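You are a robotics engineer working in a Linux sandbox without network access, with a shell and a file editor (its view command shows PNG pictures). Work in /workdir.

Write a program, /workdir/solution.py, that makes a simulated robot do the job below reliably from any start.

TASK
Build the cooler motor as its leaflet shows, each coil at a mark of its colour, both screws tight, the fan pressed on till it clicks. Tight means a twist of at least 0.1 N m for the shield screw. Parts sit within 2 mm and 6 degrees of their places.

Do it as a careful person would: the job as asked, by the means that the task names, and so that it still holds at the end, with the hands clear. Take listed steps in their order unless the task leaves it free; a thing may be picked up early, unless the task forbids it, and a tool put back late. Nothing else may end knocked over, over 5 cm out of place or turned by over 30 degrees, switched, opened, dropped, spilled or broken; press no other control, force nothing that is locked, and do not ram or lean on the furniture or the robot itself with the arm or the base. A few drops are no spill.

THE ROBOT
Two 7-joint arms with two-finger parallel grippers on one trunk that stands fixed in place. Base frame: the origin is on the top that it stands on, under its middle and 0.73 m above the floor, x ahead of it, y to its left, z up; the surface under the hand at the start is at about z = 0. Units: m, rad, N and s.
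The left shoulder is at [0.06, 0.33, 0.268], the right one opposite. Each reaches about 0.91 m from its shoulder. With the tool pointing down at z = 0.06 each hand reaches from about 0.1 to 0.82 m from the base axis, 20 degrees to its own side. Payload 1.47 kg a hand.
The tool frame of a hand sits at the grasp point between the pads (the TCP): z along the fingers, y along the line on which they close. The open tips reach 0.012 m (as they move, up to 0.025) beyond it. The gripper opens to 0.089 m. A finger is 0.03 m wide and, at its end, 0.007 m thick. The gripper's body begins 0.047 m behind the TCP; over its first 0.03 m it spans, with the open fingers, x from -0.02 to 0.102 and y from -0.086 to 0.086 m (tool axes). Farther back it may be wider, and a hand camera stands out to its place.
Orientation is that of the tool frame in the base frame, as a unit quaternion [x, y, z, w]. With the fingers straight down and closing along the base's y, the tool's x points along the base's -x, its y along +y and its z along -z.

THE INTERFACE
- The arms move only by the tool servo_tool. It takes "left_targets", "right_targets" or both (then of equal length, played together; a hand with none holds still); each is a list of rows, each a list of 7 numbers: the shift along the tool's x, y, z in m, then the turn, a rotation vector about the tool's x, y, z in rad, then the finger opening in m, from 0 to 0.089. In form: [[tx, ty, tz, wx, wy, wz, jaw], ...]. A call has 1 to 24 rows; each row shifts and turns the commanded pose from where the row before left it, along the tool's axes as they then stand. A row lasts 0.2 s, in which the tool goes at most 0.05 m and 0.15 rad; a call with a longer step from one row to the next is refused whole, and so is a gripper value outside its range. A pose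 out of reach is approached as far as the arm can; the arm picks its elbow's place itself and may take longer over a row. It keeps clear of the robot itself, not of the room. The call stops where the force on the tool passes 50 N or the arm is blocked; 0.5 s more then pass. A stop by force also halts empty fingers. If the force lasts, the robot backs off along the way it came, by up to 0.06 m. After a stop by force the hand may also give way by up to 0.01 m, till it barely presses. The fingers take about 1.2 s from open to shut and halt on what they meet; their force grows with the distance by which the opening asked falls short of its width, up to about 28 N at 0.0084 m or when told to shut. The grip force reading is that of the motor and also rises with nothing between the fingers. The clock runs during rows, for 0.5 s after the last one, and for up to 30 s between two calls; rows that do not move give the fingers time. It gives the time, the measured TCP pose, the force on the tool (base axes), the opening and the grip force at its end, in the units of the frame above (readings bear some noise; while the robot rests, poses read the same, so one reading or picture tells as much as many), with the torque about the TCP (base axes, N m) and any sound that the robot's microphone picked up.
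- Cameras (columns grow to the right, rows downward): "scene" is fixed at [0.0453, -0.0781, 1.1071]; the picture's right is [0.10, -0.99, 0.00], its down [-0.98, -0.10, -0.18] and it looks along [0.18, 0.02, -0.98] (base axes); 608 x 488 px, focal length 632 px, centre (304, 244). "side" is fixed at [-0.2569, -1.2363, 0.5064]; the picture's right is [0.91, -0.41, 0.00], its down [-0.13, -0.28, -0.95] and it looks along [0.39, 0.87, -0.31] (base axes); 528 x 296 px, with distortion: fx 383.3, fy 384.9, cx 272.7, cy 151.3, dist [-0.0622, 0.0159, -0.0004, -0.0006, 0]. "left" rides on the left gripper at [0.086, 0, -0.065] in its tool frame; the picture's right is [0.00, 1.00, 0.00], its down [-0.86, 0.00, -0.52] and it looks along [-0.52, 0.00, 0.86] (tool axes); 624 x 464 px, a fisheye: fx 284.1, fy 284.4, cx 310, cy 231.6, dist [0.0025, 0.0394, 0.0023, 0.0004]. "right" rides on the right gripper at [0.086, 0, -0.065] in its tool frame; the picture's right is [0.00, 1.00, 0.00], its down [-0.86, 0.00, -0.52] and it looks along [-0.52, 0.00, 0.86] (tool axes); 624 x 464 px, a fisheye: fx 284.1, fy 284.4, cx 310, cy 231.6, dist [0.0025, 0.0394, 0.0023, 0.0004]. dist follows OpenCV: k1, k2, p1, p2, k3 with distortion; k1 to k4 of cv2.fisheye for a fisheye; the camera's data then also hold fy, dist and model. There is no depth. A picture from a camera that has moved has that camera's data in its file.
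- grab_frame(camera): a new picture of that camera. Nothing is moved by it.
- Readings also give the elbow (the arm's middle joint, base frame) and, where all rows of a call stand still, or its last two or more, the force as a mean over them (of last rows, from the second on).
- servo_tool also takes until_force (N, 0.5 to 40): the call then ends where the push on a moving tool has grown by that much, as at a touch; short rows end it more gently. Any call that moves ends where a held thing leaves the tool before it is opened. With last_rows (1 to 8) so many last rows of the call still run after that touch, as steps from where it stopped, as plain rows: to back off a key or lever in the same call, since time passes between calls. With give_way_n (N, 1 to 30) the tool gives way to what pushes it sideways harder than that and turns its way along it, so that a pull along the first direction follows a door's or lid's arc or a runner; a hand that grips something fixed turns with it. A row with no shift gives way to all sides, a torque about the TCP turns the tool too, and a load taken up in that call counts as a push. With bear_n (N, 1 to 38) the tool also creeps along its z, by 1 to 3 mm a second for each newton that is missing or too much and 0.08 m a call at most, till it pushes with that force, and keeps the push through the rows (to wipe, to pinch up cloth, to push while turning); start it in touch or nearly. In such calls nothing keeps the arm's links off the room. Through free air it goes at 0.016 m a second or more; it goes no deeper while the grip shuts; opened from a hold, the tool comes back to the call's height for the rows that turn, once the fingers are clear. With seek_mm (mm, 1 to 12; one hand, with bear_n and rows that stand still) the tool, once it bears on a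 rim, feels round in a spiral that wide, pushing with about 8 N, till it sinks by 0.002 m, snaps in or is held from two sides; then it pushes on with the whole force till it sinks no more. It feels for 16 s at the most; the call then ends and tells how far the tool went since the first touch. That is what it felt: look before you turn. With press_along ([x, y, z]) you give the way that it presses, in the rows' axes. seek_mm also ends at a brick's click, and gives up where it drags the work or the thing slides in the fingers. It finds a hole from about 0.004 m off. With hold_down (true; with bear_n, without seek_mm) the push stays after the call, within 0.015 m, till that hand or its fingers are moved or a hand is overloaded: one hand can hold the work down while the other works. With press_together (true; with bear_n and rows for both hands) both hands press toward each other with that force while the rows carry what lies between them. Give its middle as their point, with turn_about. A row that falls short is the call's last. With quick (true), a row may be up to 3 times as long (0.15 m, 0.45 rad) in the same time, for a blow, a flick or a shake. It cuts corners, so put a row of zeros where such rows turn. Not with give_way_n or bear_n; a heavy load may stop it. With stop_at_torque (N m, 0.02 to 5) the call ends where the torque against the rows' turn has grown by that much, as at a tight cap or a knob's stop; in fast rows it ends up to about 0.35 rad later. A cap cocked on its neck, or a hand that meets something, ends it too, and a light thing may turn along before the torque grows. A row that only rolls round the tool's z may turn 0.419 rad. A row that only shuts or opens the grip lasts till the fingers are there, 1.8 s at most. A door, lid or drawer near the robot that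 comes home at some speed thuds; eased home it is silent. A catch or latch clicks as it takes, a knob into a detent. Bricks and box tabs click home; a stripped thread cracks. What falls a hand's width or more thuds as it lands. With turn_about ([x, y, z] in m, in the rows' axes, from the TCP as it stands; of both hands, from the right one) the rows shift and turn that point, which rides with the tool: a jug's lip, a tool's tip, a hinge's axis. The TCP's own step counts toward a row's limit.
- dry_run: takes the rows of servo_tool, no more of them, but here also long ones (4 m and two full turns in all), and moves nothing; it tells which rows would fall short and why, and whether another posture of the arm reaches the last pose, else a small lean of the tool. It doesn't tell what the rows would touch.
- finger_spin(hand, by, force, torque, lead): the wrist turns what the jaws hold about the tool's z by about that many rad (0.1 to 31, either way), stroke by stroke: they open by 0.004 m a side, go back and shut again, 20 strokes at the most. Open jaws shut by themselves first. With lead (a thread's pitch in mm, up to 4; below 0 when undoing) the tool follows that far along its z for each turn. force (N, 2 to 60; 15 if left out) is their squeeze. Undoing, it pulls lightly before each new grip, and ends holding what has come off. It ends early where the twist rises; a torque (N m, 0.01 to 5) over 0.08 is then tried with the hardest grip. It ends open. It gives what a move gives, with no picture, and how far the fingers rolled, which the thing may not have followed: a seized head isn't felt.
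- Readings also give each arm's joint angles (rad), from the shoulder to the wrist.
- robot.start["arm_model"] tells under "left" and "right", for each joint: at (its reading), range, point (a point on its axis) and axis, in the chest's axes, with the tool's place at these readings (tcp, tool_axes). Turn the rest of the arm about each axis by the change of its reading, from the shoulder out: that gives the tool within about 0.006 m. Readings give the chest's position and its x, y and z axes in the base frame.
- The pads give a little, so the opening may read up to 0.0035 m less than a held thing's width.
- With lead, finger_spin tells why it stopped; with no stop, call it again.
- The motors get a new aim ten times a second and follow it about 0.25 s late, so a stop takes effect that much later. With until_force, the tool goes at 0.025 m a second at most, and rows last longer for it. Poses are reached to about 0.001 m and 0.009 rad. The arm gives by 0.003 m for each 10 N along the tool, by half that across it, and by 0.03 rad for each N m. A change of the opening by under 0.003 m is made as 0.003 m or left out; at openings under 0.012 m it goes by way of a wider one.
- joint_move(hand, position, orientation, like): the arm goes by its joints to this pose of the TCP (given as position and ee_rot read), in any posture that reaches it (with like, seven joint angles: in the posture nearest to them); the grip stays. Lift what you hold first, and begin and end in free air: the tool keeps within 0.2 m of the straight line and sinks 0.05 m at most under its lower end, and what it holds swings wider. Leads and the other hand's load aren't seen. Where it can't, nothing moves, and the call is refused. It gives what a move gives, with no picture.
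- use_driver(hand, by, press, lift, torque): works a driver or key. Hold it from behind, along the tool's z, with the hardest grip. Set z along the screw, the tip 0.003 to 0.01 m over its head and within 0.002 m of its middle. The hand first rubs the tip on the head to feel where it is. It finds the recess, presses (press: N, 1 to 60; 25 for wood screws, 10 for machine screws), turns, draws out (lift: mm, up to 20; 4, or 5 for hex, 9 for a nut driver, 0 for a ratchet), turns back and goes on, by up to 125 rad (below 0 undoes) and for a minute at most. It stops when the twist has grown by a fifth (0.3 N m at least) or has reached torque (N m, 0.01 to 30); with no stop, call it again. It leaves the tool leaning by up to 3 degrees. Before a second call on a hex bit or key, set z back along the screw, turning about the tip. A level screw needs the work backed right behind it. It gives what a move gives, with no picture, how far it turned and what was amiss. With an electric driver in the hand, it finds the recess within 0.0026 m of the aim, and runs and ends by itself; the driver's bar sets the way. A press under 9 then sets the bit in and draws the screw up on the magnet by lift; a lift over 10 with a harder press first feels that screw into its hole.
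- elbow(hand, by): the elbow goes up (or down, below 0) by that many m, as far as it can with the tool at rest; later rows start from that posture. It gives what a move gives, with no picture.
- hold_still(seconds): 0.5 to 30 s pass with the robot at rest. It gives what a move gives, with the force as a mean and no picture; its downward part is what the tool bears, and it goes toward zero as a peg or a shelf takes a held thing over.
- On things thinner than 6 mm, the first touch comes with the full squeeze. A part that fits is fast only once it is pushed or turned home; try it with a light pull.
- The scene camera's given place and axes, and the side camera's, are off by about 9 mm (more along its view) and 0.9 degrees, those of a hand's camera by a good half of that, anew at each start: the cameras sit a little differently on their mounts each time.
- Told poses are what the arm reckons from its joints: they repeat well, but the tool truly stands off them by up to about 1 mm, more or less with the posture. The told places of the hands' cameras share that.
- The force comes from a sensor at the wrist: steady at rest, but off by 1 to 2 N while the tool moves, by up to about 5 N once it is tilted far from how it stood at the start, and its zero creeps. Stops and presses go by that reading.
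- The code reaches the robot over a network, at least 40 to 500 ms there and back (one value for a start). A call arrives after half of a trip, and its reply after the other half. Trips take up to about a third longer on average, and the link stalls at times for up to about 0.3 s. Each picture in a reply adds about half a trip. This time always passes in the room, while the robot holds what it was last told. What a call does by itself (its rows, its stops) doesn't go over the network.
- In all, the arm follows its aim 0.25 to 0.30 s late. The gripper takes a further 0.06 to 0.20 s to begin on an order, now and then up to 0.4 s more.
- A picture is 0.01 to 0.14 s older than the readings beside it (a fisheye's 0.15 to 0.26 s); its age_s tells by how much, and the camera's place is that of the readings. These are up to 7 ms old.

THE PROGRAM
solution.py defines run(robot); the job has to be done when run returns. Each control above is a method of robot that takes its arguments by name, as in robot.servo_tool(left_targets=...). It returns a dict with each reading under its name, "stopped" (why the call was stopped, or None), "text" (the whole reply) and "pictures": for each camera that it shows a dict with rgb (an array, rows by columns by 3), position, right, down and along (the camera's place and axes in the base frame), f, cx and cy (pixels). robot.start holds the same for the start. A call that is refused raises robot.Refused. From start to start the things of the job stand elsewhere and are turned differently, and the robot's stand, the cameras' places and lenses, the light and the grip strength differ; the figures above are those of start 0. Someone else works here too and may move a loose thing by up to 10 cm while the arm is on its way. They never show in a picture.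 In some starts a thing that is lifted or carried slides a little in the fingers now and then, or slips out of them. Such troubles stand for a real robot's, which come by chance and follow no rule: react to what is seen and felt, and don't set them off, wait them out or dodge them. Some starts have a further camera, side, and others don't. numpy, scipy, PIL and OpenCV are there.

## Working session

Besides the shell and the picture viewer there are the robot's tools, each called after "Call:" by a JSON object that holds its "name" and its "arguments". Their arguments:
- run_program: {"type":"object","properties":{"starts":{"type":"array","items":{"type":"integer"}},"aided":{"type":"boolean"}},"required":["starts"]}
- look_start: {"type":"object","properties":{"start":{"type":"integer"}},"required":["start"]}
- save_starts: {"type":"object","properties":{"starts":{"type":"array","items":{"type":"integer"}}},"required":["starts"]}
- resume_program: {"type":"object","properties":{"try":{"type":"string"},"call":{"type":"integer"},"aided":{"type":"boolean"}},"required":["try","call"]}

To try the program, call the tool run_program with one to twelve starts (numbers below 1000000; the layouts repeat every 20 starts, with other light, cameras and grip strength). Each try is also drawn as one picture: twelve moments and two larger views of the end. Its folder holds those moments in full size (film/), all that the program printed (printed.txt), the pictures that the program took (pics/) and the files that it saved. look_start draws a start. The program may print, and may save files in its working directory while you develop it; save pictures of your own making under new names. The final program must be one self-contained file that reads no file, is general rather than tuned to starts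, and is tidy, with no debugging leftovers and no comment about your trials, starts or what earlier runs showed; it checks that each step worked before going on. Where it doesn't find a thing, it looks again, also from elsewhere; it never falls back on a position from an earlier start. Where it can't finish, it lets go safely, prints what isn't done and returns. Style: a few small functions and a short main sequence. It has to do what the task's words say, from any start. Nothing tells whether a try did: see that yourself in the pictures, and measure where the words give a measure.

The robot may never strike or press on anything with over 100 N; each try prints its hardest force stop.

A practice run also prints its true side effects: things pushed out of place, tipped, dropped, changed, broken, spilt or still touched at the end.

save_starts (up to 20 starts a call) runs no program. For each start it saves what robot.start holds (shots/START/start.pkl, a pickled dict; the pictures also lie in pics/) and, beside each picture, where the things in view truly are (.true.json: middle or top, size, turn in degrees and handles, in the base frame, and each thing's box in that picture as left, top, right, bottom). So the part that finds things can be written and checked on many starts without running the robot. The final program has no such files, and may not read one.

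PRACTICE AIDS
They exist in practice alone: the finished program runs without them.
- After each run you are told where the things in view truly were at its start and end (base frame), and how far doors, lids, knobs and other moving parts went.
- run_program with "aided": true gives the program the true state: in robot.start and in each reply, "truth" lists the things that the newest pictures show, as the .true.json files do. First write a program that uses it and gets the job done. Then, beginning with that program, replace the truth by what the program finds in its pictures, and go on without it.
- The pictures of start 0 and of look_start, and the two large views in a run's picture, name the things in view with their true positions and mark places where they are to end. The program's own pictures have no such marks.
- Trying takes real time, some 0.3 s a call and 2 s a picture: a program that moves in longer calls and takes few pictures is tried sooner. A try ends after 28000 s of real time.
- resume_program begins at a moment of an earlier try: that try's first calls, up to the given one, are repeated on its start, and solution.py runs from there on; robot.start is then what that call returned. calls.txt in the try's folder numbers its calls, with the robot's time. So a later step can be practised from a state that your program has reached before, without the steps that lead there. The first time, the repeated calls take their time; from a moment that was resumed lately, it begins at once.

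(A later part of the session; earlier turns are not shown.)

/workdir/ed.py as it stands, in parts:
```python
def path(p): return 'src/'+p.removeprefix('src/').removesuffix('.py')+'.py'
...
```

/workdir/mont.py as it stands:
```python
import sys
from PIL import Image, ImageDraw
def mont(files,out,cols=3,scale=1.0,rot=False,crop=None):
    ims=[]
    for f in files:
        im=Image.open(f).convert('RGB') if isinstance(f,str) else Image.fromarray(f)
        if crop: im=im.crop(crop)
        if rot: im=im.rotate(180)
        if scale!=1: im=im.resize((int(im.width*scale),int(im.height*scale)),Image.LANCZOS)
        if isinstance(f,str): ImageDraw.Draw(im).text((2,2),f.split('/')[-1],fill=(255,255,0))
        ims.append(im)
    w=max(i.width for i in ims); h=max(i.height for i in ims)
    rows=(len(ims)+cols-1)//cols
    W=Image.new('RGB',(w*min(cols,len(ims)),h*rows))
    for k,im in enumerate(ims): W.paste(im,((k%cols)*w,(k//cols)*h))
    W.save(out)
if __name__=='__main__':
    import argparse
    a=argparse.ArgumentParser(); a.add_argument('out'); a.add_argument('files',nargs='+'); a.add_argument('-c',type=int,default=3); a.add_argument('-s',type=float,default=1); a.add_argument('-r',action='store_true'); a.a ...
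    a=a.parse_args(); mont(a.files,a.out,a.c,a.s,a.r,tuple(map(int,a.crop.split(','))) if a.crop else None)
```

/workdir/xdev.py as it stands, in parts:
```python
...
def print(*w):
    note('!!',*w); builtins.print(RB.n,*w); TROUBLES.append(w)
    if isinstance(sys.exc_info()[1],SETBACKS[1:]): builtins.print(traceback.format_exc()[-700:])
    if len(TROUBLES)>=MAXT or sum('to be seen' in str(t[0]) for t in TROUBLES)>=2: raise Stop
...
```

View /workdir/v/a.jpg

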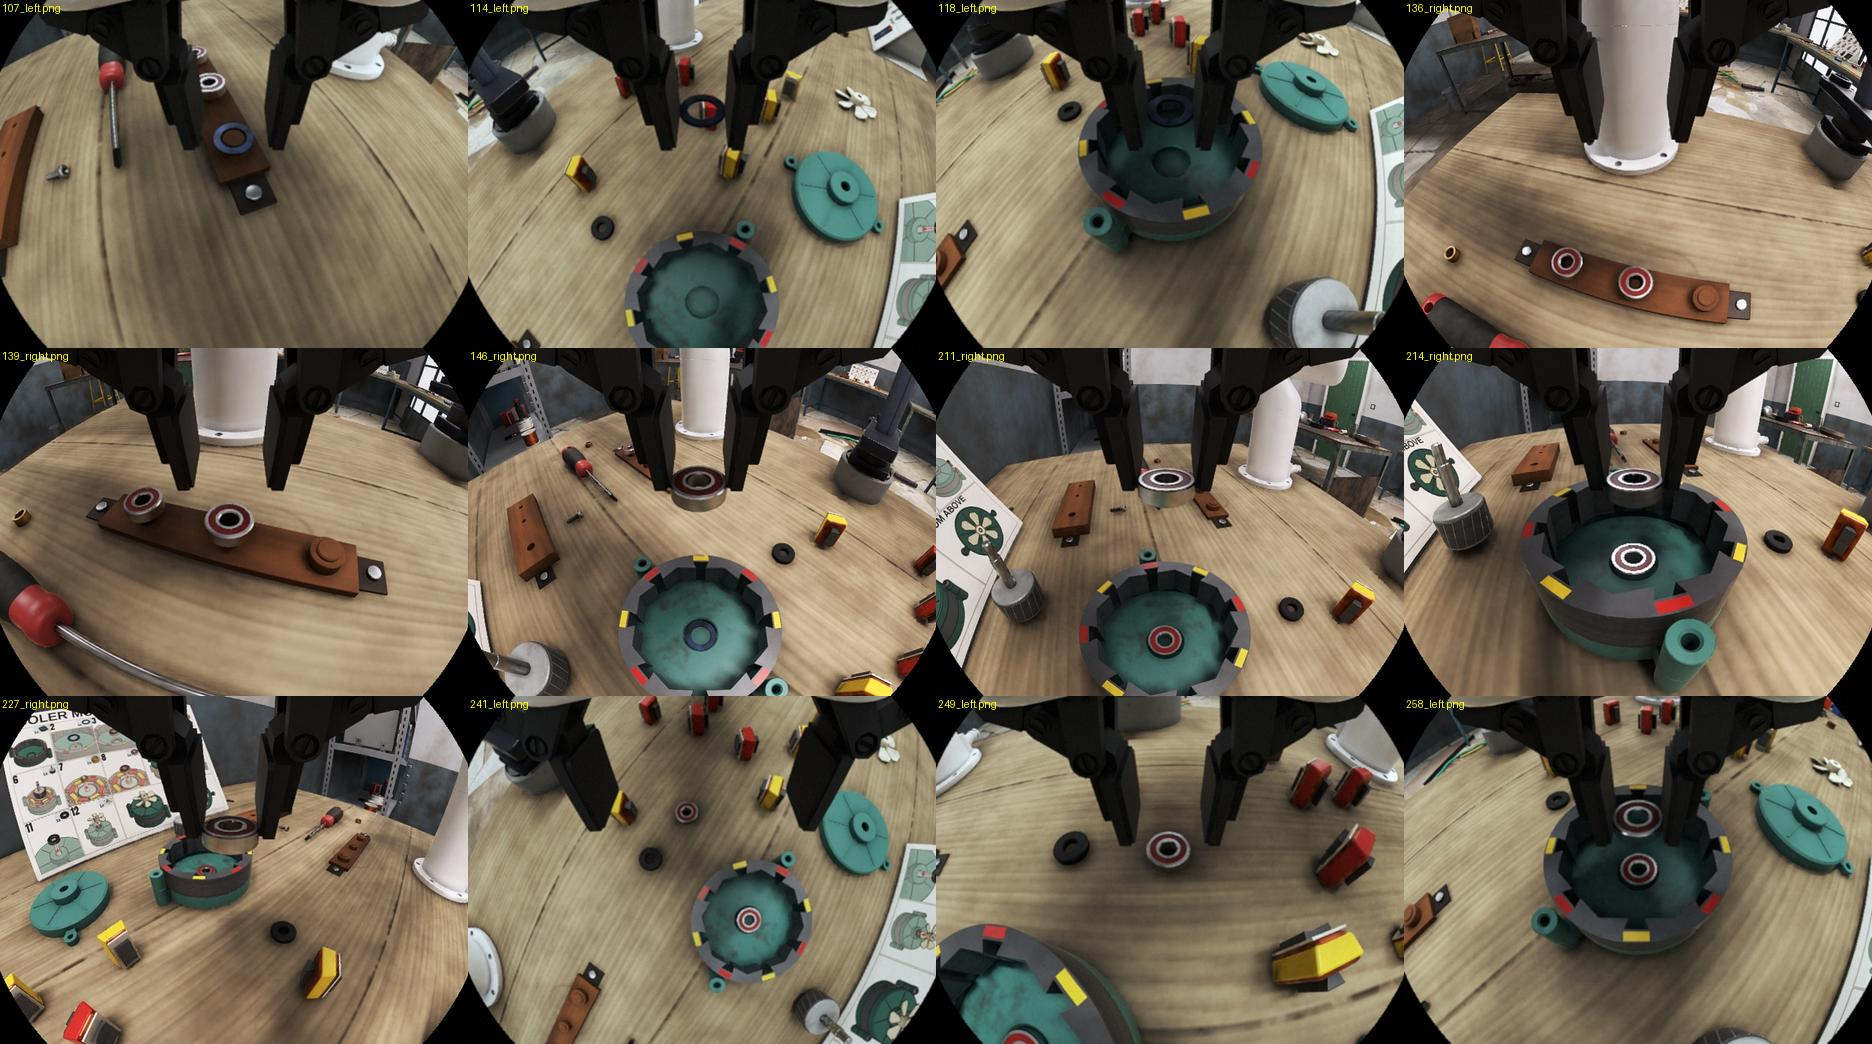

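```bash
cd /workdir && cat > t95.py <<'E'
import sys,glob,os,json
run=sys.argv[1]
pics=sorted(glob.glob(f'runs/{run}/pics/*.png'),key=lambda f:int(os.path.basename(f).split('_')[0]))
pics=[p for p in pics if not os.path.basename(p).startswith('000')]
calls=[l.split() for l in open(f'runs/{run}/calls.txt')]
grabs=[c for c in calls if c[3].startswith('grab')]
print(len(pics),len(grabs),len(calls))
a,b=int(sys.argv[2]),int(sys.argv[3])
print(' '.join(f"{g[0]}@{g[1]}={os.path.basename(p)[:-4]}" for g,p in zip(grabs,pics) if a<=int(g[0])<=b))
E
python t95.py 041_start115 560 800 | cut -c1-2500; cat runs/041_start115/pics/$(ls runs/041_start115/pics | grep json | sort -n | tail -1) | tr -d ' \n' | cut -c1-600
```

```text
182 182 866
560@1231.3=615_left 563@1237.2=618_left 569@1247.5=624_left 572@1252.6=627_left 586@1282.5=641_left 588@1284.6=643_left 591@1303.2=647_left 594@1308.7=650_left 600@1320.4=656_left 609@1341.7=665_right 612@1347.2=668_right 618@1360.1=674_right 621@1364.5=677_right 626@1371.8=683_right 643@1407.5=700_right 645@1411.7=702_right 647@1413.6=704_right 649@1415.1=706_right 653@1445.9=711_right 656@1451.9=714_right 662@1462.5=720_right 670@1478.1=728_right 673@1483.6=731_right 679@1496.0=737_right 682@1500.4=740_right 687@1506.8=745_right 704@1549.0=763_right 707@1558.6=766_right 709@1560.0=768_right 711@1566.8=770_right 713@1568.4=772_right 717@1596.0=776_right 720@1601.6=779_right 727@1611.9=787_right 730@1617.6=790_right 737@1628.2=797_right 741@1637.1=801_left 744@1642.6=804_left 751@1652.9=811_left 754@1657.7=814_left 756@1659.4=816_left 758@1660.7=818_left 762@1669.2=822_right 766@1703.0=827_right 769@1709.4=830_right 773@1720.4=834_right 777@1728.4=838_left 780@1733.1=841_left 782@1735.2=843_left 786@1744.6=847_right 788@1751.6=849_right 792@1763.8=853_right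 796@1774.4=857_left 799@1779.9=860_left
{"position":[0.365,-0.3513,0.1679],"right":[0.8107,0.5854,-0.002],"down":[0.5539,-0.7683,-0.3207],"along":[-0.1893,0.2589,-0.9472],"f":284.1,"cx":310.0,"cy":231.6,"fy":284.4,"dist":[0.0025,0.0394,0.0023,0.0004],"model":"fisheye","age_s":0.185}
```

```bash
cd /workdir && P=runs/041_start115/pics; python mont.py v/a.jpg $P/641_left.png $P/643_left.png $P/674_right.png $P/677_right.png $P/683_right.png $P/704_right.png $P/737_right.png $P/740_right.png $P/745_right.png $P/763_right.png $P/776_right.png $P/779_right.png -c 4 -s 0.78 -r; sed -n 572,712p runs/041_start115/calls.txt | awk '{printf "%s:%s:%s ", $1,$2,substr($4,1,1)} END{print ""}' | cut -c1-2200
```

```text
572:1252.6:g 573:1256.9:s 574:1257.8:s 575:1263.2:s 576:1268.2:s 577:1269.1:s 578:1270.1:s 579:1271.3:s 580:1272.1:s 581:1273.5:s 582:1276.1:s 583:1279.3:s 584:1280.5:s 585:1282.3:s 586:1282.5:g 587:1284.5:j 588:1284.6:g 589:1300.4:s 590:1303.1:j 591:1303.2:g 592:1304.5:s 593:1308.6:s 594:1308.7:g 595:1310.6:s 596:1313.0:s 597:1314.4:s 598:1316.2:s 599:1320.3:j 600:1320.4:g 601:1321.8:s 602:1325.0:s 603:1328.2:s 604:1330.0:s 605:1331.8:s 606:1334.8:s 607:1337.5:j 608:1341.6:j 609:1341.7:g 610:1343.0:s 611:1347.1:s 612:1347.2:g 613:1349.1:s 614:1351.7:s 615:1353.1:s 616:1355.2:s 617:1360.0:j 618:1360.1:g 619:1363.1:s 620:1364.4:s 621:1364.5:g 622:1367.9:s 623:1368.8:s 624:1369.6:s 625:1371.7:s 626:1371.8:g 627:1374.6:s 628:1375.4:s 629:1378.5:s 630:1379.7:s 631:1385.4:s 632:1387.0:s 633:1388.0:s 634:1389.4:s 635:1390.8:s 636:1392.0:s 637:1395.4:s 638:1399.5:s 639:1400.9:s 640:1401.7:s 641:1404.2:s 642:1407.3:j 643:1407.5:g 644:1411.7:j 645:1411.7:g 646:1413.6:j 647:1413.6:g 648:1415.0:j 649:1415.1:g 650:1443.3:s 651:1444.2:s 652:1445.8:j 653:1445.9:g 654:1447.7:s 655:1451.8:s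 656:1451.9:g 657:1453.7:s 658:1456.2:s 659:1457.6:s 660:1459.4:s 661:1462.4:j 662:1462.5:g 663:1463.9:s 664:1467.8:s 665:1471.4:s 666:1472.6:s 667:1474.5:s 668:1476.1:s 669:1478.0:j 670:1478.1:g 671:1479.4:s 672:1483.5:s 673:1483.6:g 674:1485.5:s 675:1488.1:s 676:1489.3:s 677:1491.3:s 678:1495.9:j 679:1496.0:g 680:1499.0:s 681:1500.2:s 682:1500.4:g 683:1502.9:s 684:1503.8:s 685:1504.6:s 686:1506.7:s 687:1506.8:g 688:1509.5:s 689:1510.3:s 690:1513.6:s 691:1514.8:s 692:1524.3:s 693:1525.1:s 694:1526.1:s 695:1527.5:s 696:1528.9:s 697:1530.1:s 698:1533.5:s 699:1536.6:s 700:1537.8:s 701:1538.6:s 702:1544.4:s 703:1548.8:j 704:1549.0:g 705:1551.7:s 706:1558.5:j 707:1558.6:g 708:1560.0:j 709:1560.0:g 710:1566.7:j 711:1566.8:g 712:1568.3:j 
```

View /workdir/v/a.jpg

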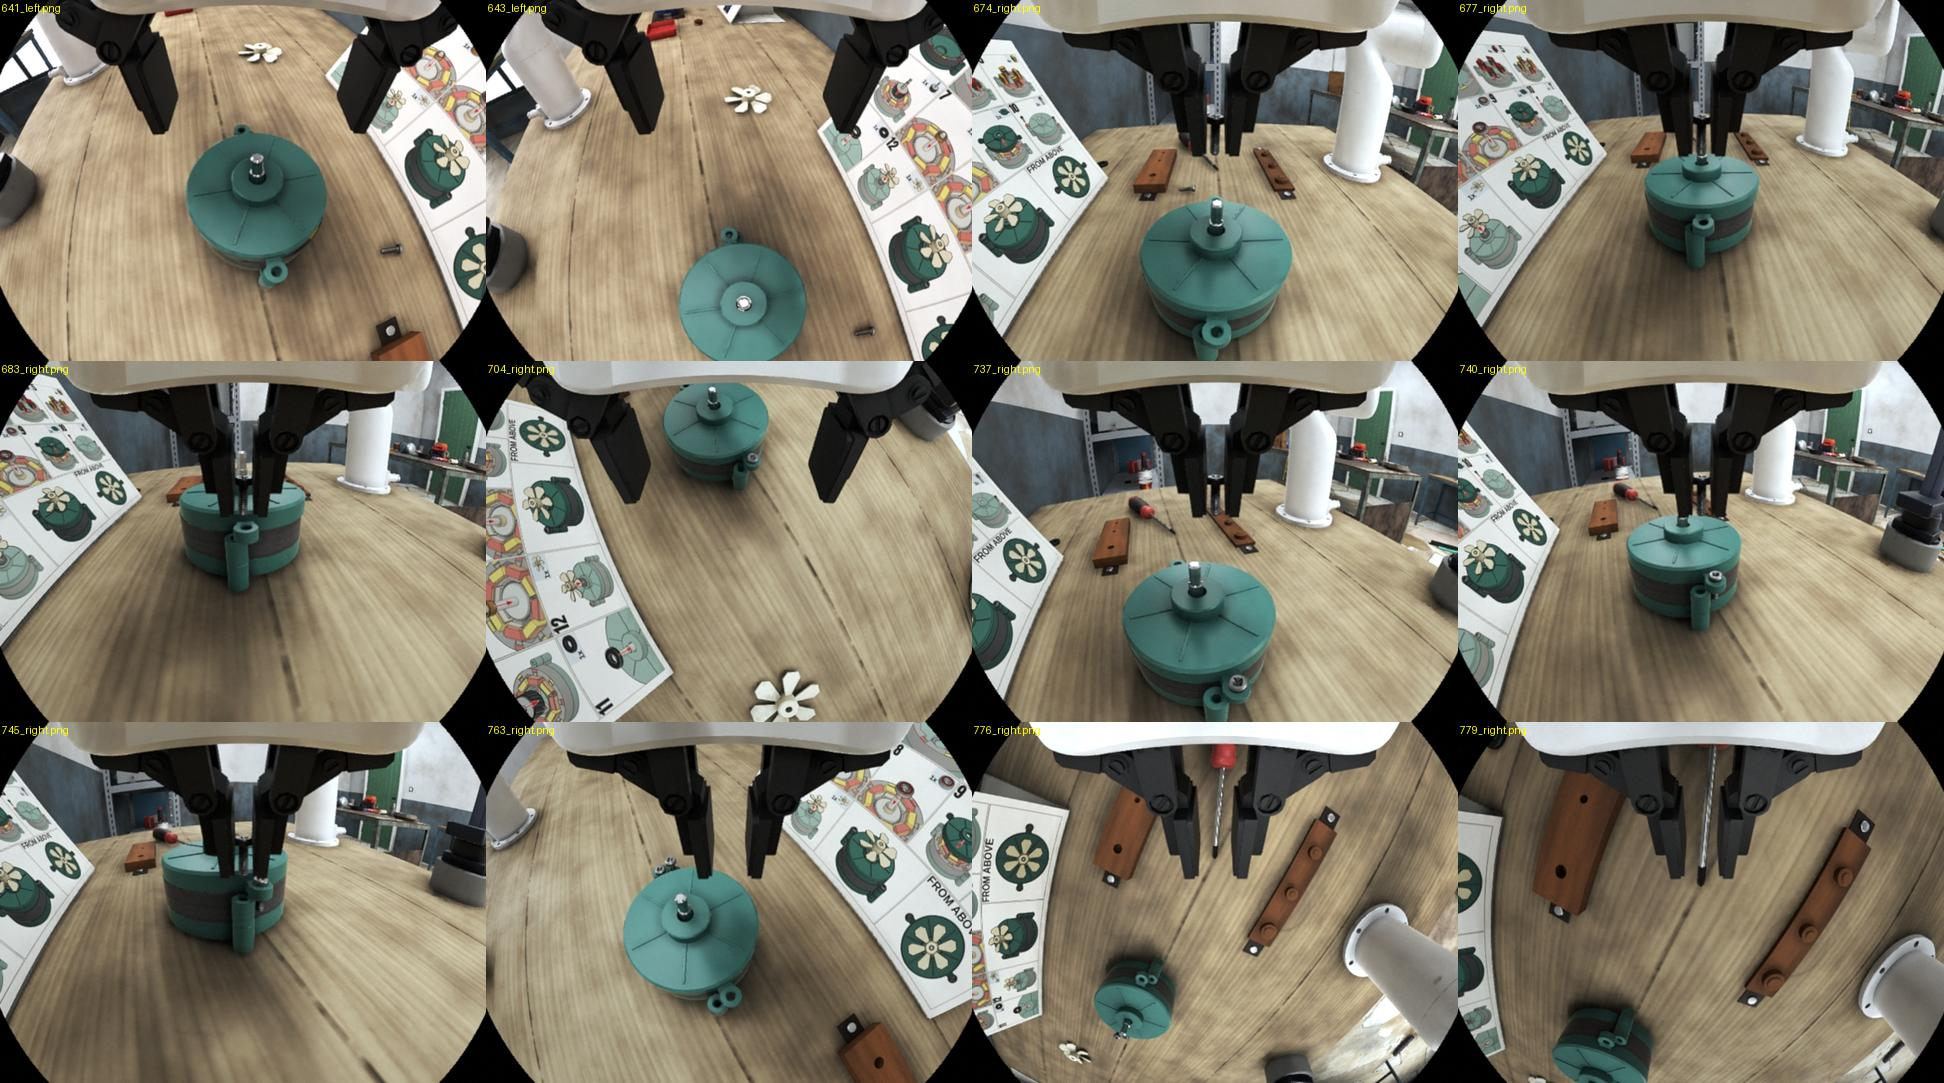

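```bash
cd /workdir && cat > t96.py <<'E'
from PIL import Image, ImageDraw
P='runs/041_start115/pics/'
spec=[('624_left',None),('627_left',None),('641_left',(330,260)),('643_left',(330,375)),('656_left',None),('674_right',(310,360)),('677_right',(310,260)),('683_right',(305,220))]
W=Image.new('RGB',(4*480,2*480))
for k,(n,c) in enumerate(spec):
    im=Image.open(P+n+'.png').convert('RGB').rotate(180)
    if c: im=im.crop((c[0]-115,c[1]-115,c[0]+115,c[1]+115)).resize((480,480),Image.LANCZOS)
    else: im=im.crop((80,0,544,464)).resize((480,480))
    ImageDraw.Draw(im).text((2,2),n,fill=(255,255,0)); W.paste(im,(k%4*480,k//4*480))
W.save('v/a.jpg',quality=90)
E
python t96.py; grep -n "SHIELD\|CLOSED\|LUG\|HOUSING" src/b_things.py | cut -c1-220; for r in runs/039_start*; do grep -h "shield off by\| lug " $r/log.txt | tr -s ' ' | tr '\n' ' ' | cut -c1-200; echo; done
```

```text
73:MARK_RADIUS, MARK_HEIGHT, LUG_RADIUS, COIL_RADIUS, PEG_HEIGHT = 0.0527, 0.0422, 0.066, 0.035, 0.014
84:SHIELD = Kind("shield", [rod("teal", (-13, 0), 56), rod("teal", (0, 5), 56, 19), rod("teal", (5, 13), 19),
89:CLOSED = Kind("closed motor", [*SHIELD.solids[:3], rod("other", (-55, -13), 54.8), slab("other", both(5), both(66), (-55, -5.05))]
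92:LUG = Kind("lug", [rod("teal", (-6, 2), 7.5), rod("hole", (2, 2.02), 3.5)])  # in the frame of a screw dropped into it
104:HOUSING = Kind("housing", [rod("teal", (-21, -16), 55)] + [rod("teal", both(21), 7.5, y=y) for y in both(66)]
 571 shield off by [-0.7 0.3 0. -0. 0. -0. ]  613 lug [-1. 0.6]  661 lug [ 0.2 -2.5] 

 546 shield off by [-0. -0.4 0. -0. 0. 0.4]  568 lug [ 2.2 -2.5]  604 lug [-0.6 1.7] 

 483 shield off by [-0.1 0.6 0. -0. 0. 0.1]  521 lug [ 1.5 -0.1]  630 lug [0.5 1.3] 

 512 shield off by [-1.2 -0.4 0. 0. 0. 0.6]  533 lug [-1.2 -0.8]  567 lug [-1.1 0.1] 

 517 shield off by [-1. 0.3 0. 0. 0. 0. ]  537 lug [-0.5 2.2]  589 lug [0.1 0. ] 

 553 shield off by [-0.9 -0.3 0. -0. 0. -0.2]  573 lug [-0.7 2. ]  833 lug [-0.3 -1.7] 

 561 shield off by [-0.5 0.3 0. 0. 0. 0.1]  581 lug [ 0.1 -1.5]  644 lug [1.4 0.2] 

 482 shield off by [ 0. 0.4 0. -0. 0. 0.5]  521 lug [-0.4 0.6]  577 lug [ 2. -1.3] 

 571 shield off by [-1.4 0.7 0. 0. 0. 0.1]  591 lug [0.4 0.6]  641 lug [-0.5 -2.8] 

 550 shield off by [-0.2 -0.6 0. -0. 0. 0.2]  570 lug [-0.9 1.3]  618 lug [ 1.3 -1.2] 

 525 shield off by [ 0.1 0.1 0. -0. 0. 0.6]  562 lug [1. 0.4]  611 lug [ 0.4 -2.1] 

 521 shield off by [-1. 0.4 0. -0. 0. 0.4]  541 lug [-0.9 1.2]  575 lug [ 0.1 -2.5] 
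```

View /workdir/v/a.jpg

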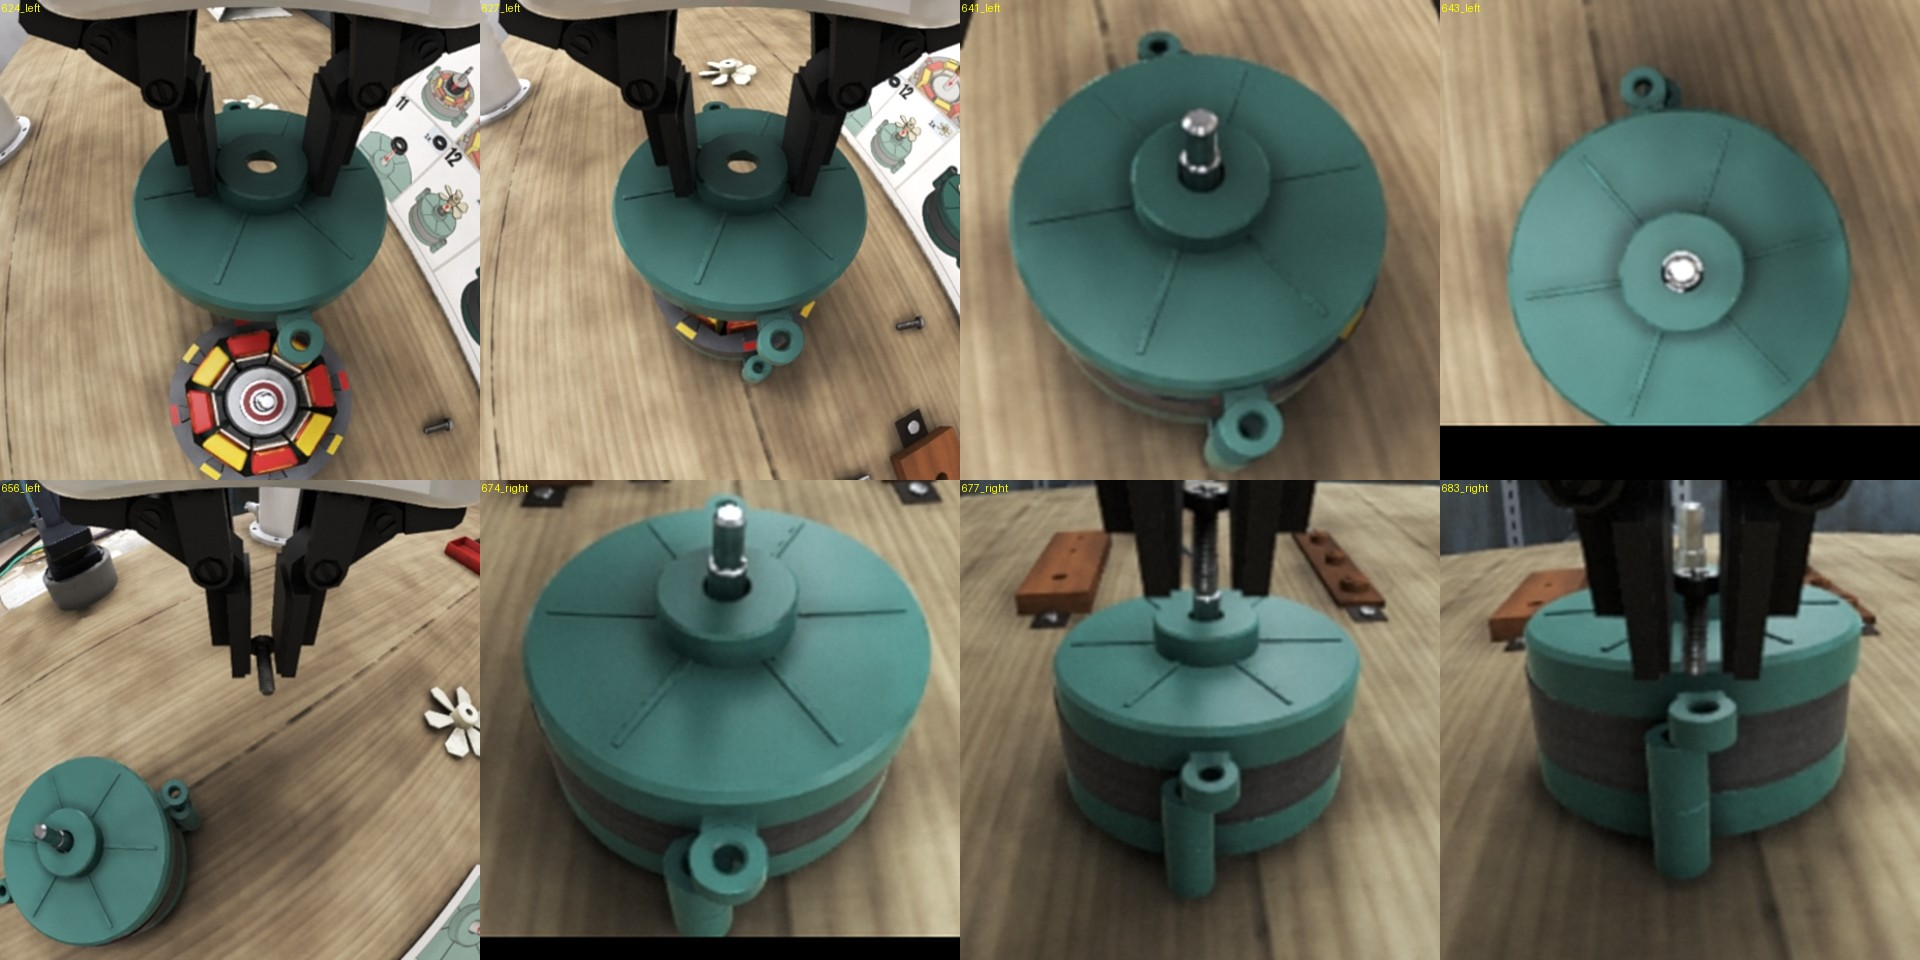

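```bash
cd /workdir && sed -n 1,250p src/c_vision.py
```

```text
# ---------------------------------------------------------------- seeing

class View:
    """A picture of a hand's fisheye camera; `offset` is how the camera truly sits on its mount,
    `links` are the solids of the arms that may be in the way."""

    def __init__(self, picture, tool, gap, offset, links=()):
        self.picture, self.tool, self.offset = picture, tool, offset
        self.told = told_pose(picture)
        self.rgb = picture["rgb"]
        self.focal, self.middle = np.array([picture["f"], picture["fy"]]), np.array([picture["cx"], picture["cy"]])
        rows, columns = self.rgb.shape[:2]
        rays = self.rays(np.dstack(np.meshgrid(np.arange(columns), np.arange(rows)))[::2, ::2]).reshape(-1, 3)
        free = cast(gripper(round(gap / MM))[:-1], tool, self.eye, rays)[1] < 0
        free &= cast(links, np.eye(4), self.eye, rays)[1] < 0
        free &= rays @ self.camera[:3, 2] > np.cos(LENS_ANGLE)
        small = self.rgb[::2, ::2]
        self.free = cv2.resize(cv2.erode(free.reshape(small.shape[:2]).astype(np.uint8), np.ones((5, 5))),
                               (columns, rows), interpolation=cv2.INTER_NEAREST)
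        self.wood = wood_colour(small.reshape(-1, 3)[free & (rays[:, 2] < -0.4)])

    @lru_cache(maxsize=128)
    def _votes(self, colour):
        return np.int16(1000 * votes(tints(self.rgb, self.wood), colour) * self.free)

    def votes(self, colour, pixels):
        return picked(self._votes(colour), pixels) / np.float32(1000)

    @property
    def camera(self):
        return self.told @ nudged(np.eye(4), self.offset)

    @property
    def eye(self):
        return self.camera[:3, 3]

    def _bent(self, angle):
        return angle * np.polyval([*self.picture["dist"][::-1], 1], angle ** 2)

    def project(self, points):
        local = carried(inverse(self.camera), points)
        side = np.hypot(local[..., 0], local[..., 1]) + 1e-12
        scale = self._bent(np.arctan2(side, local[..., 2])) / side
        return self.middle + self.focal * local[..., :2] * scale[..., None]

    def rays(self, pixels):
        flat = (pixels - self.middle) / self.focal
        side, angles = np.linalg.norm(flat, axis=-1, keepdims=True) + 1e-12, np.linspace(0, 1.6, 400)
        angle = np.interp(side, self._bent(angles), angles)
        return np.concatenate([flat / side * np.sin(angle), np.cos(angle)], -1) @ self.camera[:3, :3].T

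    def pixels(self, points):
        """Where rows of points appear, in the form that `picked` takes."""
        return self.project(points).astype(np.float32)

    def unexplained(self, things):
        """The free part of the picture that none of these things covers."""
        free = self.free.copy()
        for thing in things:
            if unit(thing.place - self.eye) @ self.camera[:3, 2] > 0.3 - 3 * thing.kind.radius:
                for points in thing.kind.skins:
                    hull = cv2.convexHull(self.project(carried(thing.at, points)).round().astype(np.int32))
                    cv2.polylines(cv2.fillConvexPoly(free, hull, 0), [hull], True, 0, 4)
        return free

    def shows(self, points):
        """Whether the gripper and the picture's rim leave these points visible."""
        return picked(self.free, self.pixels(np.atleast_2d(points)[None]))[0] > 0


def picked(image, pixels):
    return cv2.remap(image, pixels, None, cv2.INTER_LINEAR)


LENS_ANGLE = 1.08


def told_pose(picture):
    axes = np.array([picture["right"], picture["down"], picture["along"]]).T
    return pose(Rotation.from_matrix(axes).as_matrix(), picture["position"])


def tints(rgb, wood):
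    """Colours as compared with the bench's wood: redness, blueness and brightness, all as logarithms."""
    red, green, blue = cv2.split(np.log(rgb / np.float32(wood) + 0.06))
    return np.array([red - green, blue - green, (red + green + blue) / 3])


TINTS = {  # the mean of the three, and their spread
    "wood": (0.01, 0.0, -0.15, 0.035, 0.035, 0.45), "red": (1.0, 0.08, -0.65, 0.3, 0.13, 0.5),
    "yellow": (0.02, -0.85, 0.0, 0.12, 0.25, 0.4), "copper": (0.42, -0.28, -0.8, 0.25, 0.3, 0.55),
    "white": (-0.07, 0.15, 0.25, 0.08, 0.09, 0.35), "iron": (-0.07, 0.18, -0.65, 0.07, 0.09, 0.4),
    "black": (-0.08, 0.18, -1.0, 0.06, 0.08, 0.3), "card": (-0.14, 0.21, 0.5, 0.05, 0.06, 0.22),
    "blue": (-0.1, 0.45, -1.0, 0.12, 0.09, 0.6), "seal": (0.45, 0.21, -0.3, 0.25, 0.07, 0.4),
    "steel": (-0.06, 0.23, 0.2, 0.1, 0.07, 0.45), "grey": (-0.14, 0.23, 0.15, 0.04, 0.06, 0.35),
    "brass": (0.06, -0.2, -0.3, 0.09, 0.18, 0.6), "teal": (-0.54, 0.15, -0.4, 0.13, 0.06, 0.45),
    "screw": (-0.06, 0.14, -0.6, 0.06, 0.08, 0.5), "cream": (-0.12, 0.17, 0.45, 0.04, 0.05, 0.22),
    "brown": (0.3, -0.16, -0.55, 0.06, 0.07, 0.3), "stator": (-0.14, 0.24, -0.3, 0.06, 0.05, 0.35),
    "core": (-0.07, 0.15, -0.85, 0.06, 0.07, 0.35), "tab": (-0.03, 0.14, -0.7, 0.08, 0.08, 0.6)}
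STRONG = ("red", "yellow", "teal", "brown", "laden", "brass", "core", "other")  # on upright faces the others mirror the bench


def votes(tint, colour):
    """From -1 to 1: how much more these tints look like that colour than like the bench or anything else."""
    def likelihood(name):
        mean, spread = np.float32(TINTS[name]).reshape(2, 3, 1, 1)
        return -0.5 * (((tint - mean) / spread) ** 2).sum(0) - np.log(spread).sum()
    if colour == "other":
        return -votes(tint, "wood")
    if colour == "hole":  # darker than all round it
        return np.tanh(4 * (cv2.morphologyEx(tint[2], cv2.MORPH_BLACKHAT, np.ones((31, 31))) - 0.3))
    if colour == "laden":  # the rail, with or without its rings
        return np.max([votes(tint, name) for name in ("brown", "seal", "blue", "steel")], axis=0)
    rival = np.maximum(likelihood("wood"), likelihood("brown") if colour == "brass" else -np.inf)
    vote = np.tanh((likelihood(colour) - np.logaddexp(rival, 0.0)) / 3)
    return cv2.morphologyEx(vote, cv2.MORPH_CLOSE, np.ones((21, 21))) if colour == "card" else vote  # over its drawings


def wood_colour(colours):
    """The bench's colour, from pixels of which many show it."""
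    red, green, blue = colours.T
    wood = (red > 0.95 * green) & (red < 1.7 * green) & (blue < 0.9 * red) & (blue > 0.45 * green) & (green > 45)
    return np.median(colours[wood] if wood.sum() > 200 else colours, axis=0) + 1e-3


class Patch:
    """A square part of a view, as a pinhole camera would see it that looks straight at a point."""

    def __init__(self, view, centre, radius, size):
        self.eye, self.size = view.eye, size
        along = unit(centre - self.eye)
        right = unit(np.cross(along, view.camera[:3, :3] @ (0.4, 0.9, 0)))
        self.axes = np.array([right, np.cross(along, right), along])
        self.focal = size / 2 * length(centre - self.eye) / radius
        self.rays = self.ray(np.dstack(np.meshgrid(np.arange(size), np.arange(size))))
        pixels = view.pixels(self.eye + self.rays)
        self.rgb, self.free = picked(np.float32(view.rgb), pixels), picked(view.free, pixels) > 0
        self.wood = view.wood
        self.blur = max(0.6, 0.9 * self.focal / view.focal[0])

    def ray(self, pixels):
        flat = (np.asarray(pixels) - (self.size - 1) / 2) / self.focal
        return unit(flat @ self.axes[:2] + self.axes[2])

    def draw(self, solids, at):
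        depth, face = cast(solids, at, self.eye, self.rays.reshape(-1, 3))
        return depth.reshape(self.free.shape), face.reshape(self.free.shape)

    def nearest(self, things):
        """The distance, pixel by pixel, to the nearest of these things."""
        depths = [self.draw(thing.kind.solids, thing.at)[0] for thing in things]
        return np.min([np.full(self.free.shape, np.inf)] + depths, axis=0)


def blurred(image, sigma):
    return cv2.GaussianBlur(image.astype(np.float32), (0, 0), sigma)


def outline_terms(patch, kind, at, hidden, softness):
    """Least-squares terms that pull the borders of the drawn faces onto those of the picture, and how much
    of the picture's detail these borders explain."""
    depth, face = patch.draw(kind.solids, at)
    face, depth = kind.regions[face], np.minimum(depth, 9)
    free = patch.free & ~(hidden < np.where(face < 0, length(at[:3, 3] - patch.eye), depth))
    image = np.sqrt(np.maximum(patch.rgb, 0) / patch.wood)
    sigma = np.hypot(patch.blur, softness)
    drawn, slopes = np.zeros_like(image), np.zeros((2, *image.shape), np.float32)
    for number in np.unique(face):
        soft = blurred(face == number, sigma)
        weight = ((face == number) * free * blurred(face == number, patch.blur) ** 6)[..., None]
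        local = blurred(np.dstack([image * weight, weight]), 3 * patch.blur + softness)
        mean = (image * weight).sum((0, 1)) / (weight.sum() + 1e-9)
        colour = (local[..., :3] + 1e-4 * mean) / (local[..., 3:] + 1e-4)
        drawn += soft[..., None] * colour
        slopes += np.array(np.gradient(soft))[::-1, ..., None] * colour
    error = (blurred(image, softness) if softness else image) - drawn
    width = np.ones((2 * int(2 * sigma) + 1,) * 2, np.uint8)
    depth = cv2.erode(depth, width)
    used = (depth < 9) & (cv2.erode(free.astype(np.uint8), width) > 0) & (np.abs(slopes).sum((0, 3)) > 0.005)
    seen = patch.rays[used] * depth[used, None]
    local = seen @ patch.axes.T
    flow = patch.focal / local[:, 2, None, None] * (patch.axes[:2] - (local[:, :2] / local[:, 2:])[..., None] * patch.axes[2])
    flow = np.concatenate([flow, np.cross((seen + patch.eye - at[:3, 3])[:, None], flow)], -1)
    jacobian = -np.einsum("dnc,ndk->nck", slopes[:, used], flow)
    left, whole = (0.003 + (rest[used] ** 2).sum(1) for rest in (error, image - blurred(image, 3 * sigma)))
    weight = 1 / left / (4 * sigma ** 2)
    return (np.einsum("n,nck,ncl->kl", weight, jacobian, jacobian),
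            np.einsum("n,nck,nc->k", weight, jacobian, error[used]), np.log(whole / left).sum() / sigma ** 2)


def refine(kind, at, views, freedom, hiding=(), axes=np.eye(3)):
    """The pose at which the shape best fits the views, and how much of their detail it explains. `freedom` is the
    expected error along and about `axes` (mm, degrees); `hiding` are things that may stand in the way."""
    spread = np.kron(np.eye(2), axes) * np.r_[np.array(freedom[:3]) * MM, np.radians(freedom[3:])]
    size = int(np.clip(2 * kind.radius / 0.0005, 80, 220))
    patches = [Patch(view, at[:3, 3], 1.1 * kind.radius + 0.005, size) for view in views]
    hidden, total = [patch.nearest(hiding) for patch in patches], np.zeros(6)
    for softness in (2.5, 2.5, 1.5, 1.5, 0.7, 0, 0, 0):
        terms = [outline_terms(patch, kind, nudged(at, spread @ total), depth, softness)
                 for patch, depth in zip(patches, hidden)]
        normal, pull, explained = (sum(column) for column in zip(*terms))
        total += 1.3 * np.linalg.solve(spread.T @ normal @ spread + np.eye(6), spread.T @ pull - total)
    return nudged(at, spread @ total), explained


def best_fit(kind, starts, views, freedom, hiding=()):
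    """The best of the poses to which these starts lead."""
    return max((refine(kind, at, views, freedom, hiding) for at in starts), key=lambda fit: fit[1])[0]


class Judge:
    """Scores poses of a shape near one place by the colours that a view has there: the shape's own colours on
    it, and round it the bare bench, or at least not more of the shape's colour."""

    def __init__(self, kind, view, place, hiding):
        self.kind, self.view = kind, view
        self.patch = Patch(view, place, 1.25 * kind.radius + 0.005, 80 if kind in (RAIL, DRIVER, ROTOR) else 44)
        self.hidden = self.patch.nearest(hiding)

    def tally(self, at, shifts):
        """For each shift of the pose: the votes on the shape, their number, those round it, and their number."""
        kind, view, patch = self.kind, self.view, self.patch
        depth, face = patch.draw(kind.solids, at)
        upward = np.r_[kind.normals @ at[2, :3], 0]
        colours = np.where((upward > 0.7) & (kind.colours == "core"), "grey", kind.colours)  # there it mirrors the light
        colours = np.where((upward > 0.35) | np.isin(colours, STRONG), colours, "any")[face]
        depth = np.minimum(depth, 9)
        blur = 2 * int(min(1.5 * patch.blur, 3)) + 1
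        rim = cv2.erode(depth, np.ones((blur, blur))) == 9
        depth = np.where(face < 0, cv2.erode(depth, np.ones((blur + 4, blur + 4))), depth)
        colours[face < 0] = "any"
        colours[rim] = np.where(np.isinf(self.hidden) & (kind is not LEAFLET), "wood", "rim")[rim]
        asked = (depth < 9) & (depth < self.hidden + 0.001) & (colours != "any")
        sums = np.zeros((4, len(shifts)))
        if asked.any():
            points = patch.eye + patch.rays[asked] * depth[asked, None]
            still, along_x, along_y = view.pixels(points + np.array([[[0, 0, 0]], [[MM, 0, 0]], [[0, MM, 0]]]))
            pixels = still + np.tensordot(np.float32(shifts[:, :2] / MM), [along_x - still, along_y - still], 1)
            for colour in set(colours[asked]):
                these, row = np.ascontiguousarray(pixels[:, colours[asked] == colour]), 2 * (colour in ("wood", "rim"))
                sums[row + 1] += picked(view.free, these).sum(1)
                if colour != "rim":
                    sums[row] += view.votes(colour, these).sum(1) * (0.4 if row else 1)
                if row:
                    sums[row] -= 0.6 * np.maximum(view.votes(kind.key, these), 0).sum(1)
        return sums
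```

```bash
cd /workdir && sed -n 1,141p src/b_things.py | cut -c1-140
```

```text
# ---------------------------------------------------------------- the things of the job (sizes in mm)

@dataclass(eq=False)
class Kind:
    """A shape about its own middle, the ways it can rest (a tilt, and turns to try), the turns that leave it
    looking the same, its telltale colour and the size of the spot that has it, and how many of it there are."""
    name: str
    solids: list
    stances: list = ()
    twins: list = (np.eye(4),)
    key: str = "any"
    spot: float = 8
    count: int = 1

    def __post_init__(self):
        self.corners = np.concatenate([solid.corners for solid in self.solids])
        self.radius = np.linalg.norm(self.corners, axis=1).max()
        self.skins = [skin([solid], 0.03) if solid.radius > 0.06 else solid.corners for solid in self.solids]
        self.normals = np.concatenate([solid.normals for solid in self.solids])
        faces = [(solid.colour, side) for solid in self.solids for side in solid.sides]
        self.colours = np.array([colour for colour, _ in faces] + ["none"])
        self.regions = np.array([faces.index(face) for face in faces] + [-1])

    def foot(self, at):
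        return carried(at, self.corners)[:, 2].min()

    def resting(self, at, floor=0.0):
        """The pose, lowered or raised till the shape stands on a floor of that height."""
        return shift(z=floor - self.foot(at)) @ at

    def poses(self, place, floor=0.0, stance=0):
        tilt, angles = self.stances[stance]
        return [self.resting(shift(*place) @ turn("z", angle) @ tilt, floor) for angle in angles]

    def stance_of(self, at):
        return int(np.argmax([max((at @ twin)[2, :3] @ tilt[2, :3] for twin in self.twins) for tilt, _ in self.stances]))

    def nearest_twin(self, at, wanted):
        return max((at @ twin for twin in self.twins), key=lambda twin: (twin * wanted)[:3, :3].sum())


def ring(colour, radius, half, bore, bore_colour="hole"):
    return [rod(colour, both(half), radius), rod(bore_colour, both(half + 0.02), bore)]


def coil(tape):
    return [slab("iron", (-12.7, -9.6), both(7.5), both(12)),
            slab("white", (-9.5, -8.1), both(9.7), both(17.5)),
            slab("copper", (-8.1, 7.3), both(9.4), both(18.8), both(12.4)),
            slab(tape, (-5.6, 4.9), both(10.5), both(20), both(12.9)),
            slab("iron", (7.3, 13.3), both(2.9), both(12), both(5.1))]


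def around(solid, angles):
    return [solid.placed(turn("z", angle)) for angle in angles]


def turns(step, span=360):
    return range(0, span, step)


def twins(step, flips=(0,)):
    return [turn("z", angle) @ turn("x", flip) for angle in turns(step) for flip in flips]


UPRIGHT, LYING = np.eye(4), turn("y", 90)
RING_STANCES, RING_TWINS = [(UPRIGHT, [0]), (LYING, turns(20, 180))], twins(15, (0, 180))
COIL_STANCES = [(UPRIGHT, turns(15)), (turn("y", -90), turns(15, 180)), (turn("y", 90), turns(15, 180)),
                *[(turn("x", 90) @ turn("z", roll), turns(15)) for roll in (12.9, -129.4)]]
ON_ITS_SIDE = 3  # the last of these in which a coil is set down
MARK_RADIUS, MARK_HEIGHT, LUG_RADIUS, COIL_RADIUS, PEG_HEIGHT = 0.0527, 0.0422, 0.066, 0.035, 0.014

WASHER = Kind("washer", ring("blue", 13, 1, 7.7, "any"), RING_STANCES[:1], RING_TWINS, "blue")
BEARING = Kind("bearing", [rod("steel", both(4), 13), rod("seal", both(4.01), 11), rod("steel", both(4.02), 6.8),
                           rod("hole", both(4.03), 5.2)], RING_STANCES, RING_TWINS, "seal", 7, 2)
RED_COIL = Kind("red coil", coil("red"), COIL_STANCES, twins(360, (0, 180)), "red", 8, 4)
YELLOW_COIL = Kind("yellow coil", coil("yellow"), COIL_STANCES, twins(360, (0, 180)), "yellow", 8, 4)
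ROTOR = Kind("rotor", [rod("core", (-32.5, -6.5), 21.8), rod("grey", (-34.2, -4.8), 20), rod("steel", (-42.2, 26.8), 5),
                       rod("steel", (26.8, 42.2), 4)],
             [(UPRIGHT, [0]), (turn("y", 28), turns(15)), (LYING, turns(8))], twins(15), "grey", 12)
SPACER = Kind("spacer", ring("brass", 8, 4.5, 5.2), RING_STANCES, RING_TWINS, "brass", 5)
SHIELD = Kind("shield", [rod("teal", (-13, 0), 56), rod("teal", (0, 5), 56, 19), rod("teal", (5, 13), 19),
                         rod("hole", (13, 13.02), 6)]
              + [solid for y in both(66) for solid in (rod("teal", (-13, -5), 7.5, y=y),
                                                       rod("any", (-5, -4.98), 3.4, y=y))]
              + [slab("teal", both(5), both(66), (-13, -5.05))], [(UPRIGHT, turns(6, 180))], twins(180), "teal", 30)
CLOSED = Kind("closed motor", [*SHIELD.solids[:3], rod("other", (-55, -13), 54.8), slab("other", both(5), both(66), (-55, -5.05))]
              + [solid for y in both(66) for solid in (rod("other", (-55, -5), 7.5, y=y), rod("any", (-5, 2), 5, y=y))],
              key="teal", spot=10)  # in the shield's frame
LUG = Kind("lug", [rod("teal", (-6, 2), 7.5), rod("hole", (2, 2.02), 3.5)])  # in the frame of a screw dropped into it
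SCREW = Kind("screw", [rod("screw", (8, 12), 5.5), rod("screw", (-12, 8), 3)],
             [(turn("y", 81), turns(9)), (turn("y", 180), [0])], twins(15), "screw", 5, 2)
SLINGER = Kind("slinger", ring("black", 13, 3, 4, "any"), RING_STANCES, RING_TWINS, "black")
FAN = Kind("fan", [rod("cream", both(10), 12), rod("any", both(10.02), 4.2)]
           + around(prism("cream", [(x, s * y) for x, y in ((11, 4.5), (33, 12), (42, 6.5)) for s in (1, -1)], (-6, -3)),
                    turns(60)),
           [(UPRIGHT, turns(10, 60))], twins(60), "cream", 20)
DRIVER = Kind("driver", [rod("red", (-102, -96), 10, 14.5), rod("red", (-96, -85), 14.5, 16), rod("black", (-85, -50), 16),
                         rod("black", (-50, -23), 16, 12.5), rod("red", (-23, 0), 12.5), rod("any", (0, 87), 2.6),
                         rod("black", (87, 98.5), 2.7), rod("black", (98.5, 102), 2.7, 0.7)],
              [(turn("y", 93.7), turns(6))], twins(90), "black", 12)
HOUSING = Kind("housing", [rod("teal", (-21, -16), 55)] + [rod("teal", both(21), 7.5, y=y) for y in both(66)]
               + around(slab("teal", (13.6, 50), both(5.7), (-16, -11), both(20.8)), turns(45))
               + [solid for s in (1, -1) for solid in around(prism("stator", [
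                   (43.5, s * 3.9), (43.5, s * 18), (50.8, s * 21), (53.1, s * 14.4), (54.5, s * 7.7)], (-11, 21)), turns(45))]
               + around(slab("stator", (49, 54.8), both(7.7), (-11, 21)), turns(45))
               + around(slab("red", (50.3, 54.8), both(6.1), (21, 21.2)), turns(90))
               + around(slab("yellow", (50.3, 54.8), both(6.1), (21, 21.2)), (45, 135, 225, 315)),
               [(UPRIGHT, turns(6, 180))], twins(180), "teal", 25)
BLOCK = Kind("block", [slab("brown", both(25), both(75), both(7.5)), slab("any", both(11), both(97), (-7.5, -3))],
             [(UPRIGHT, turns(6, 180))], twins(180), "brown", 25)
RAIL = Kind("rail", [slab("laden", both(17.5), both(85), both(4)), slab("tab", both(11), both(107), (-4, 0.5)),
                     slab("laden", both(9), both(71), (4, 10))], [(UPRIGHT, turns(6, 180))], twins(180), "brown", 25)
LEAFLET = Kind("leaflet", [Solid([(x, y, z) for y in both(210) for x, z in ((-97, -132), (97, -132), (58, 133))],
                                 "card"), slab("any", both(105), both(215), (-132, -131))],
               [(UPRIGHT, range(-40, 41, 4))], key="card", spot=80)
TIP = np.array([0, 0, 0.102])
BIT = Kind("driver's bit", [solid.placed(shift(*-TIP)) for solid in DRIVER.solids[-3:]])
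BIT.radius = 0.012  # only its end is looked at
POST = Kind("post", [rod("any", (0, 45), 52), slab("any", (-40, 62), both(30), (45, 125)), rod("any", (125, 600), 22)])
COLUMN = Kind("arm's column", [rod("any", (0, 12), 65), rod("any", (12, 300), 50),
                               rod("any", (0, 40), 35, x=-75)])


@dataclass(eq=False)
class Thing:
    kind: Kind
    at: np.ndarray
    score: float = 0.0
    fitted: bool = False  # a part of the motor by now
    tried: tuple = ()  # tool poses from which it was reached for

    @property
    def place(self):
        return self.at[:3, 3]

    @property
    def top(self):
        return carried(self.at, self.kind.corners)[:, 2].max()
```

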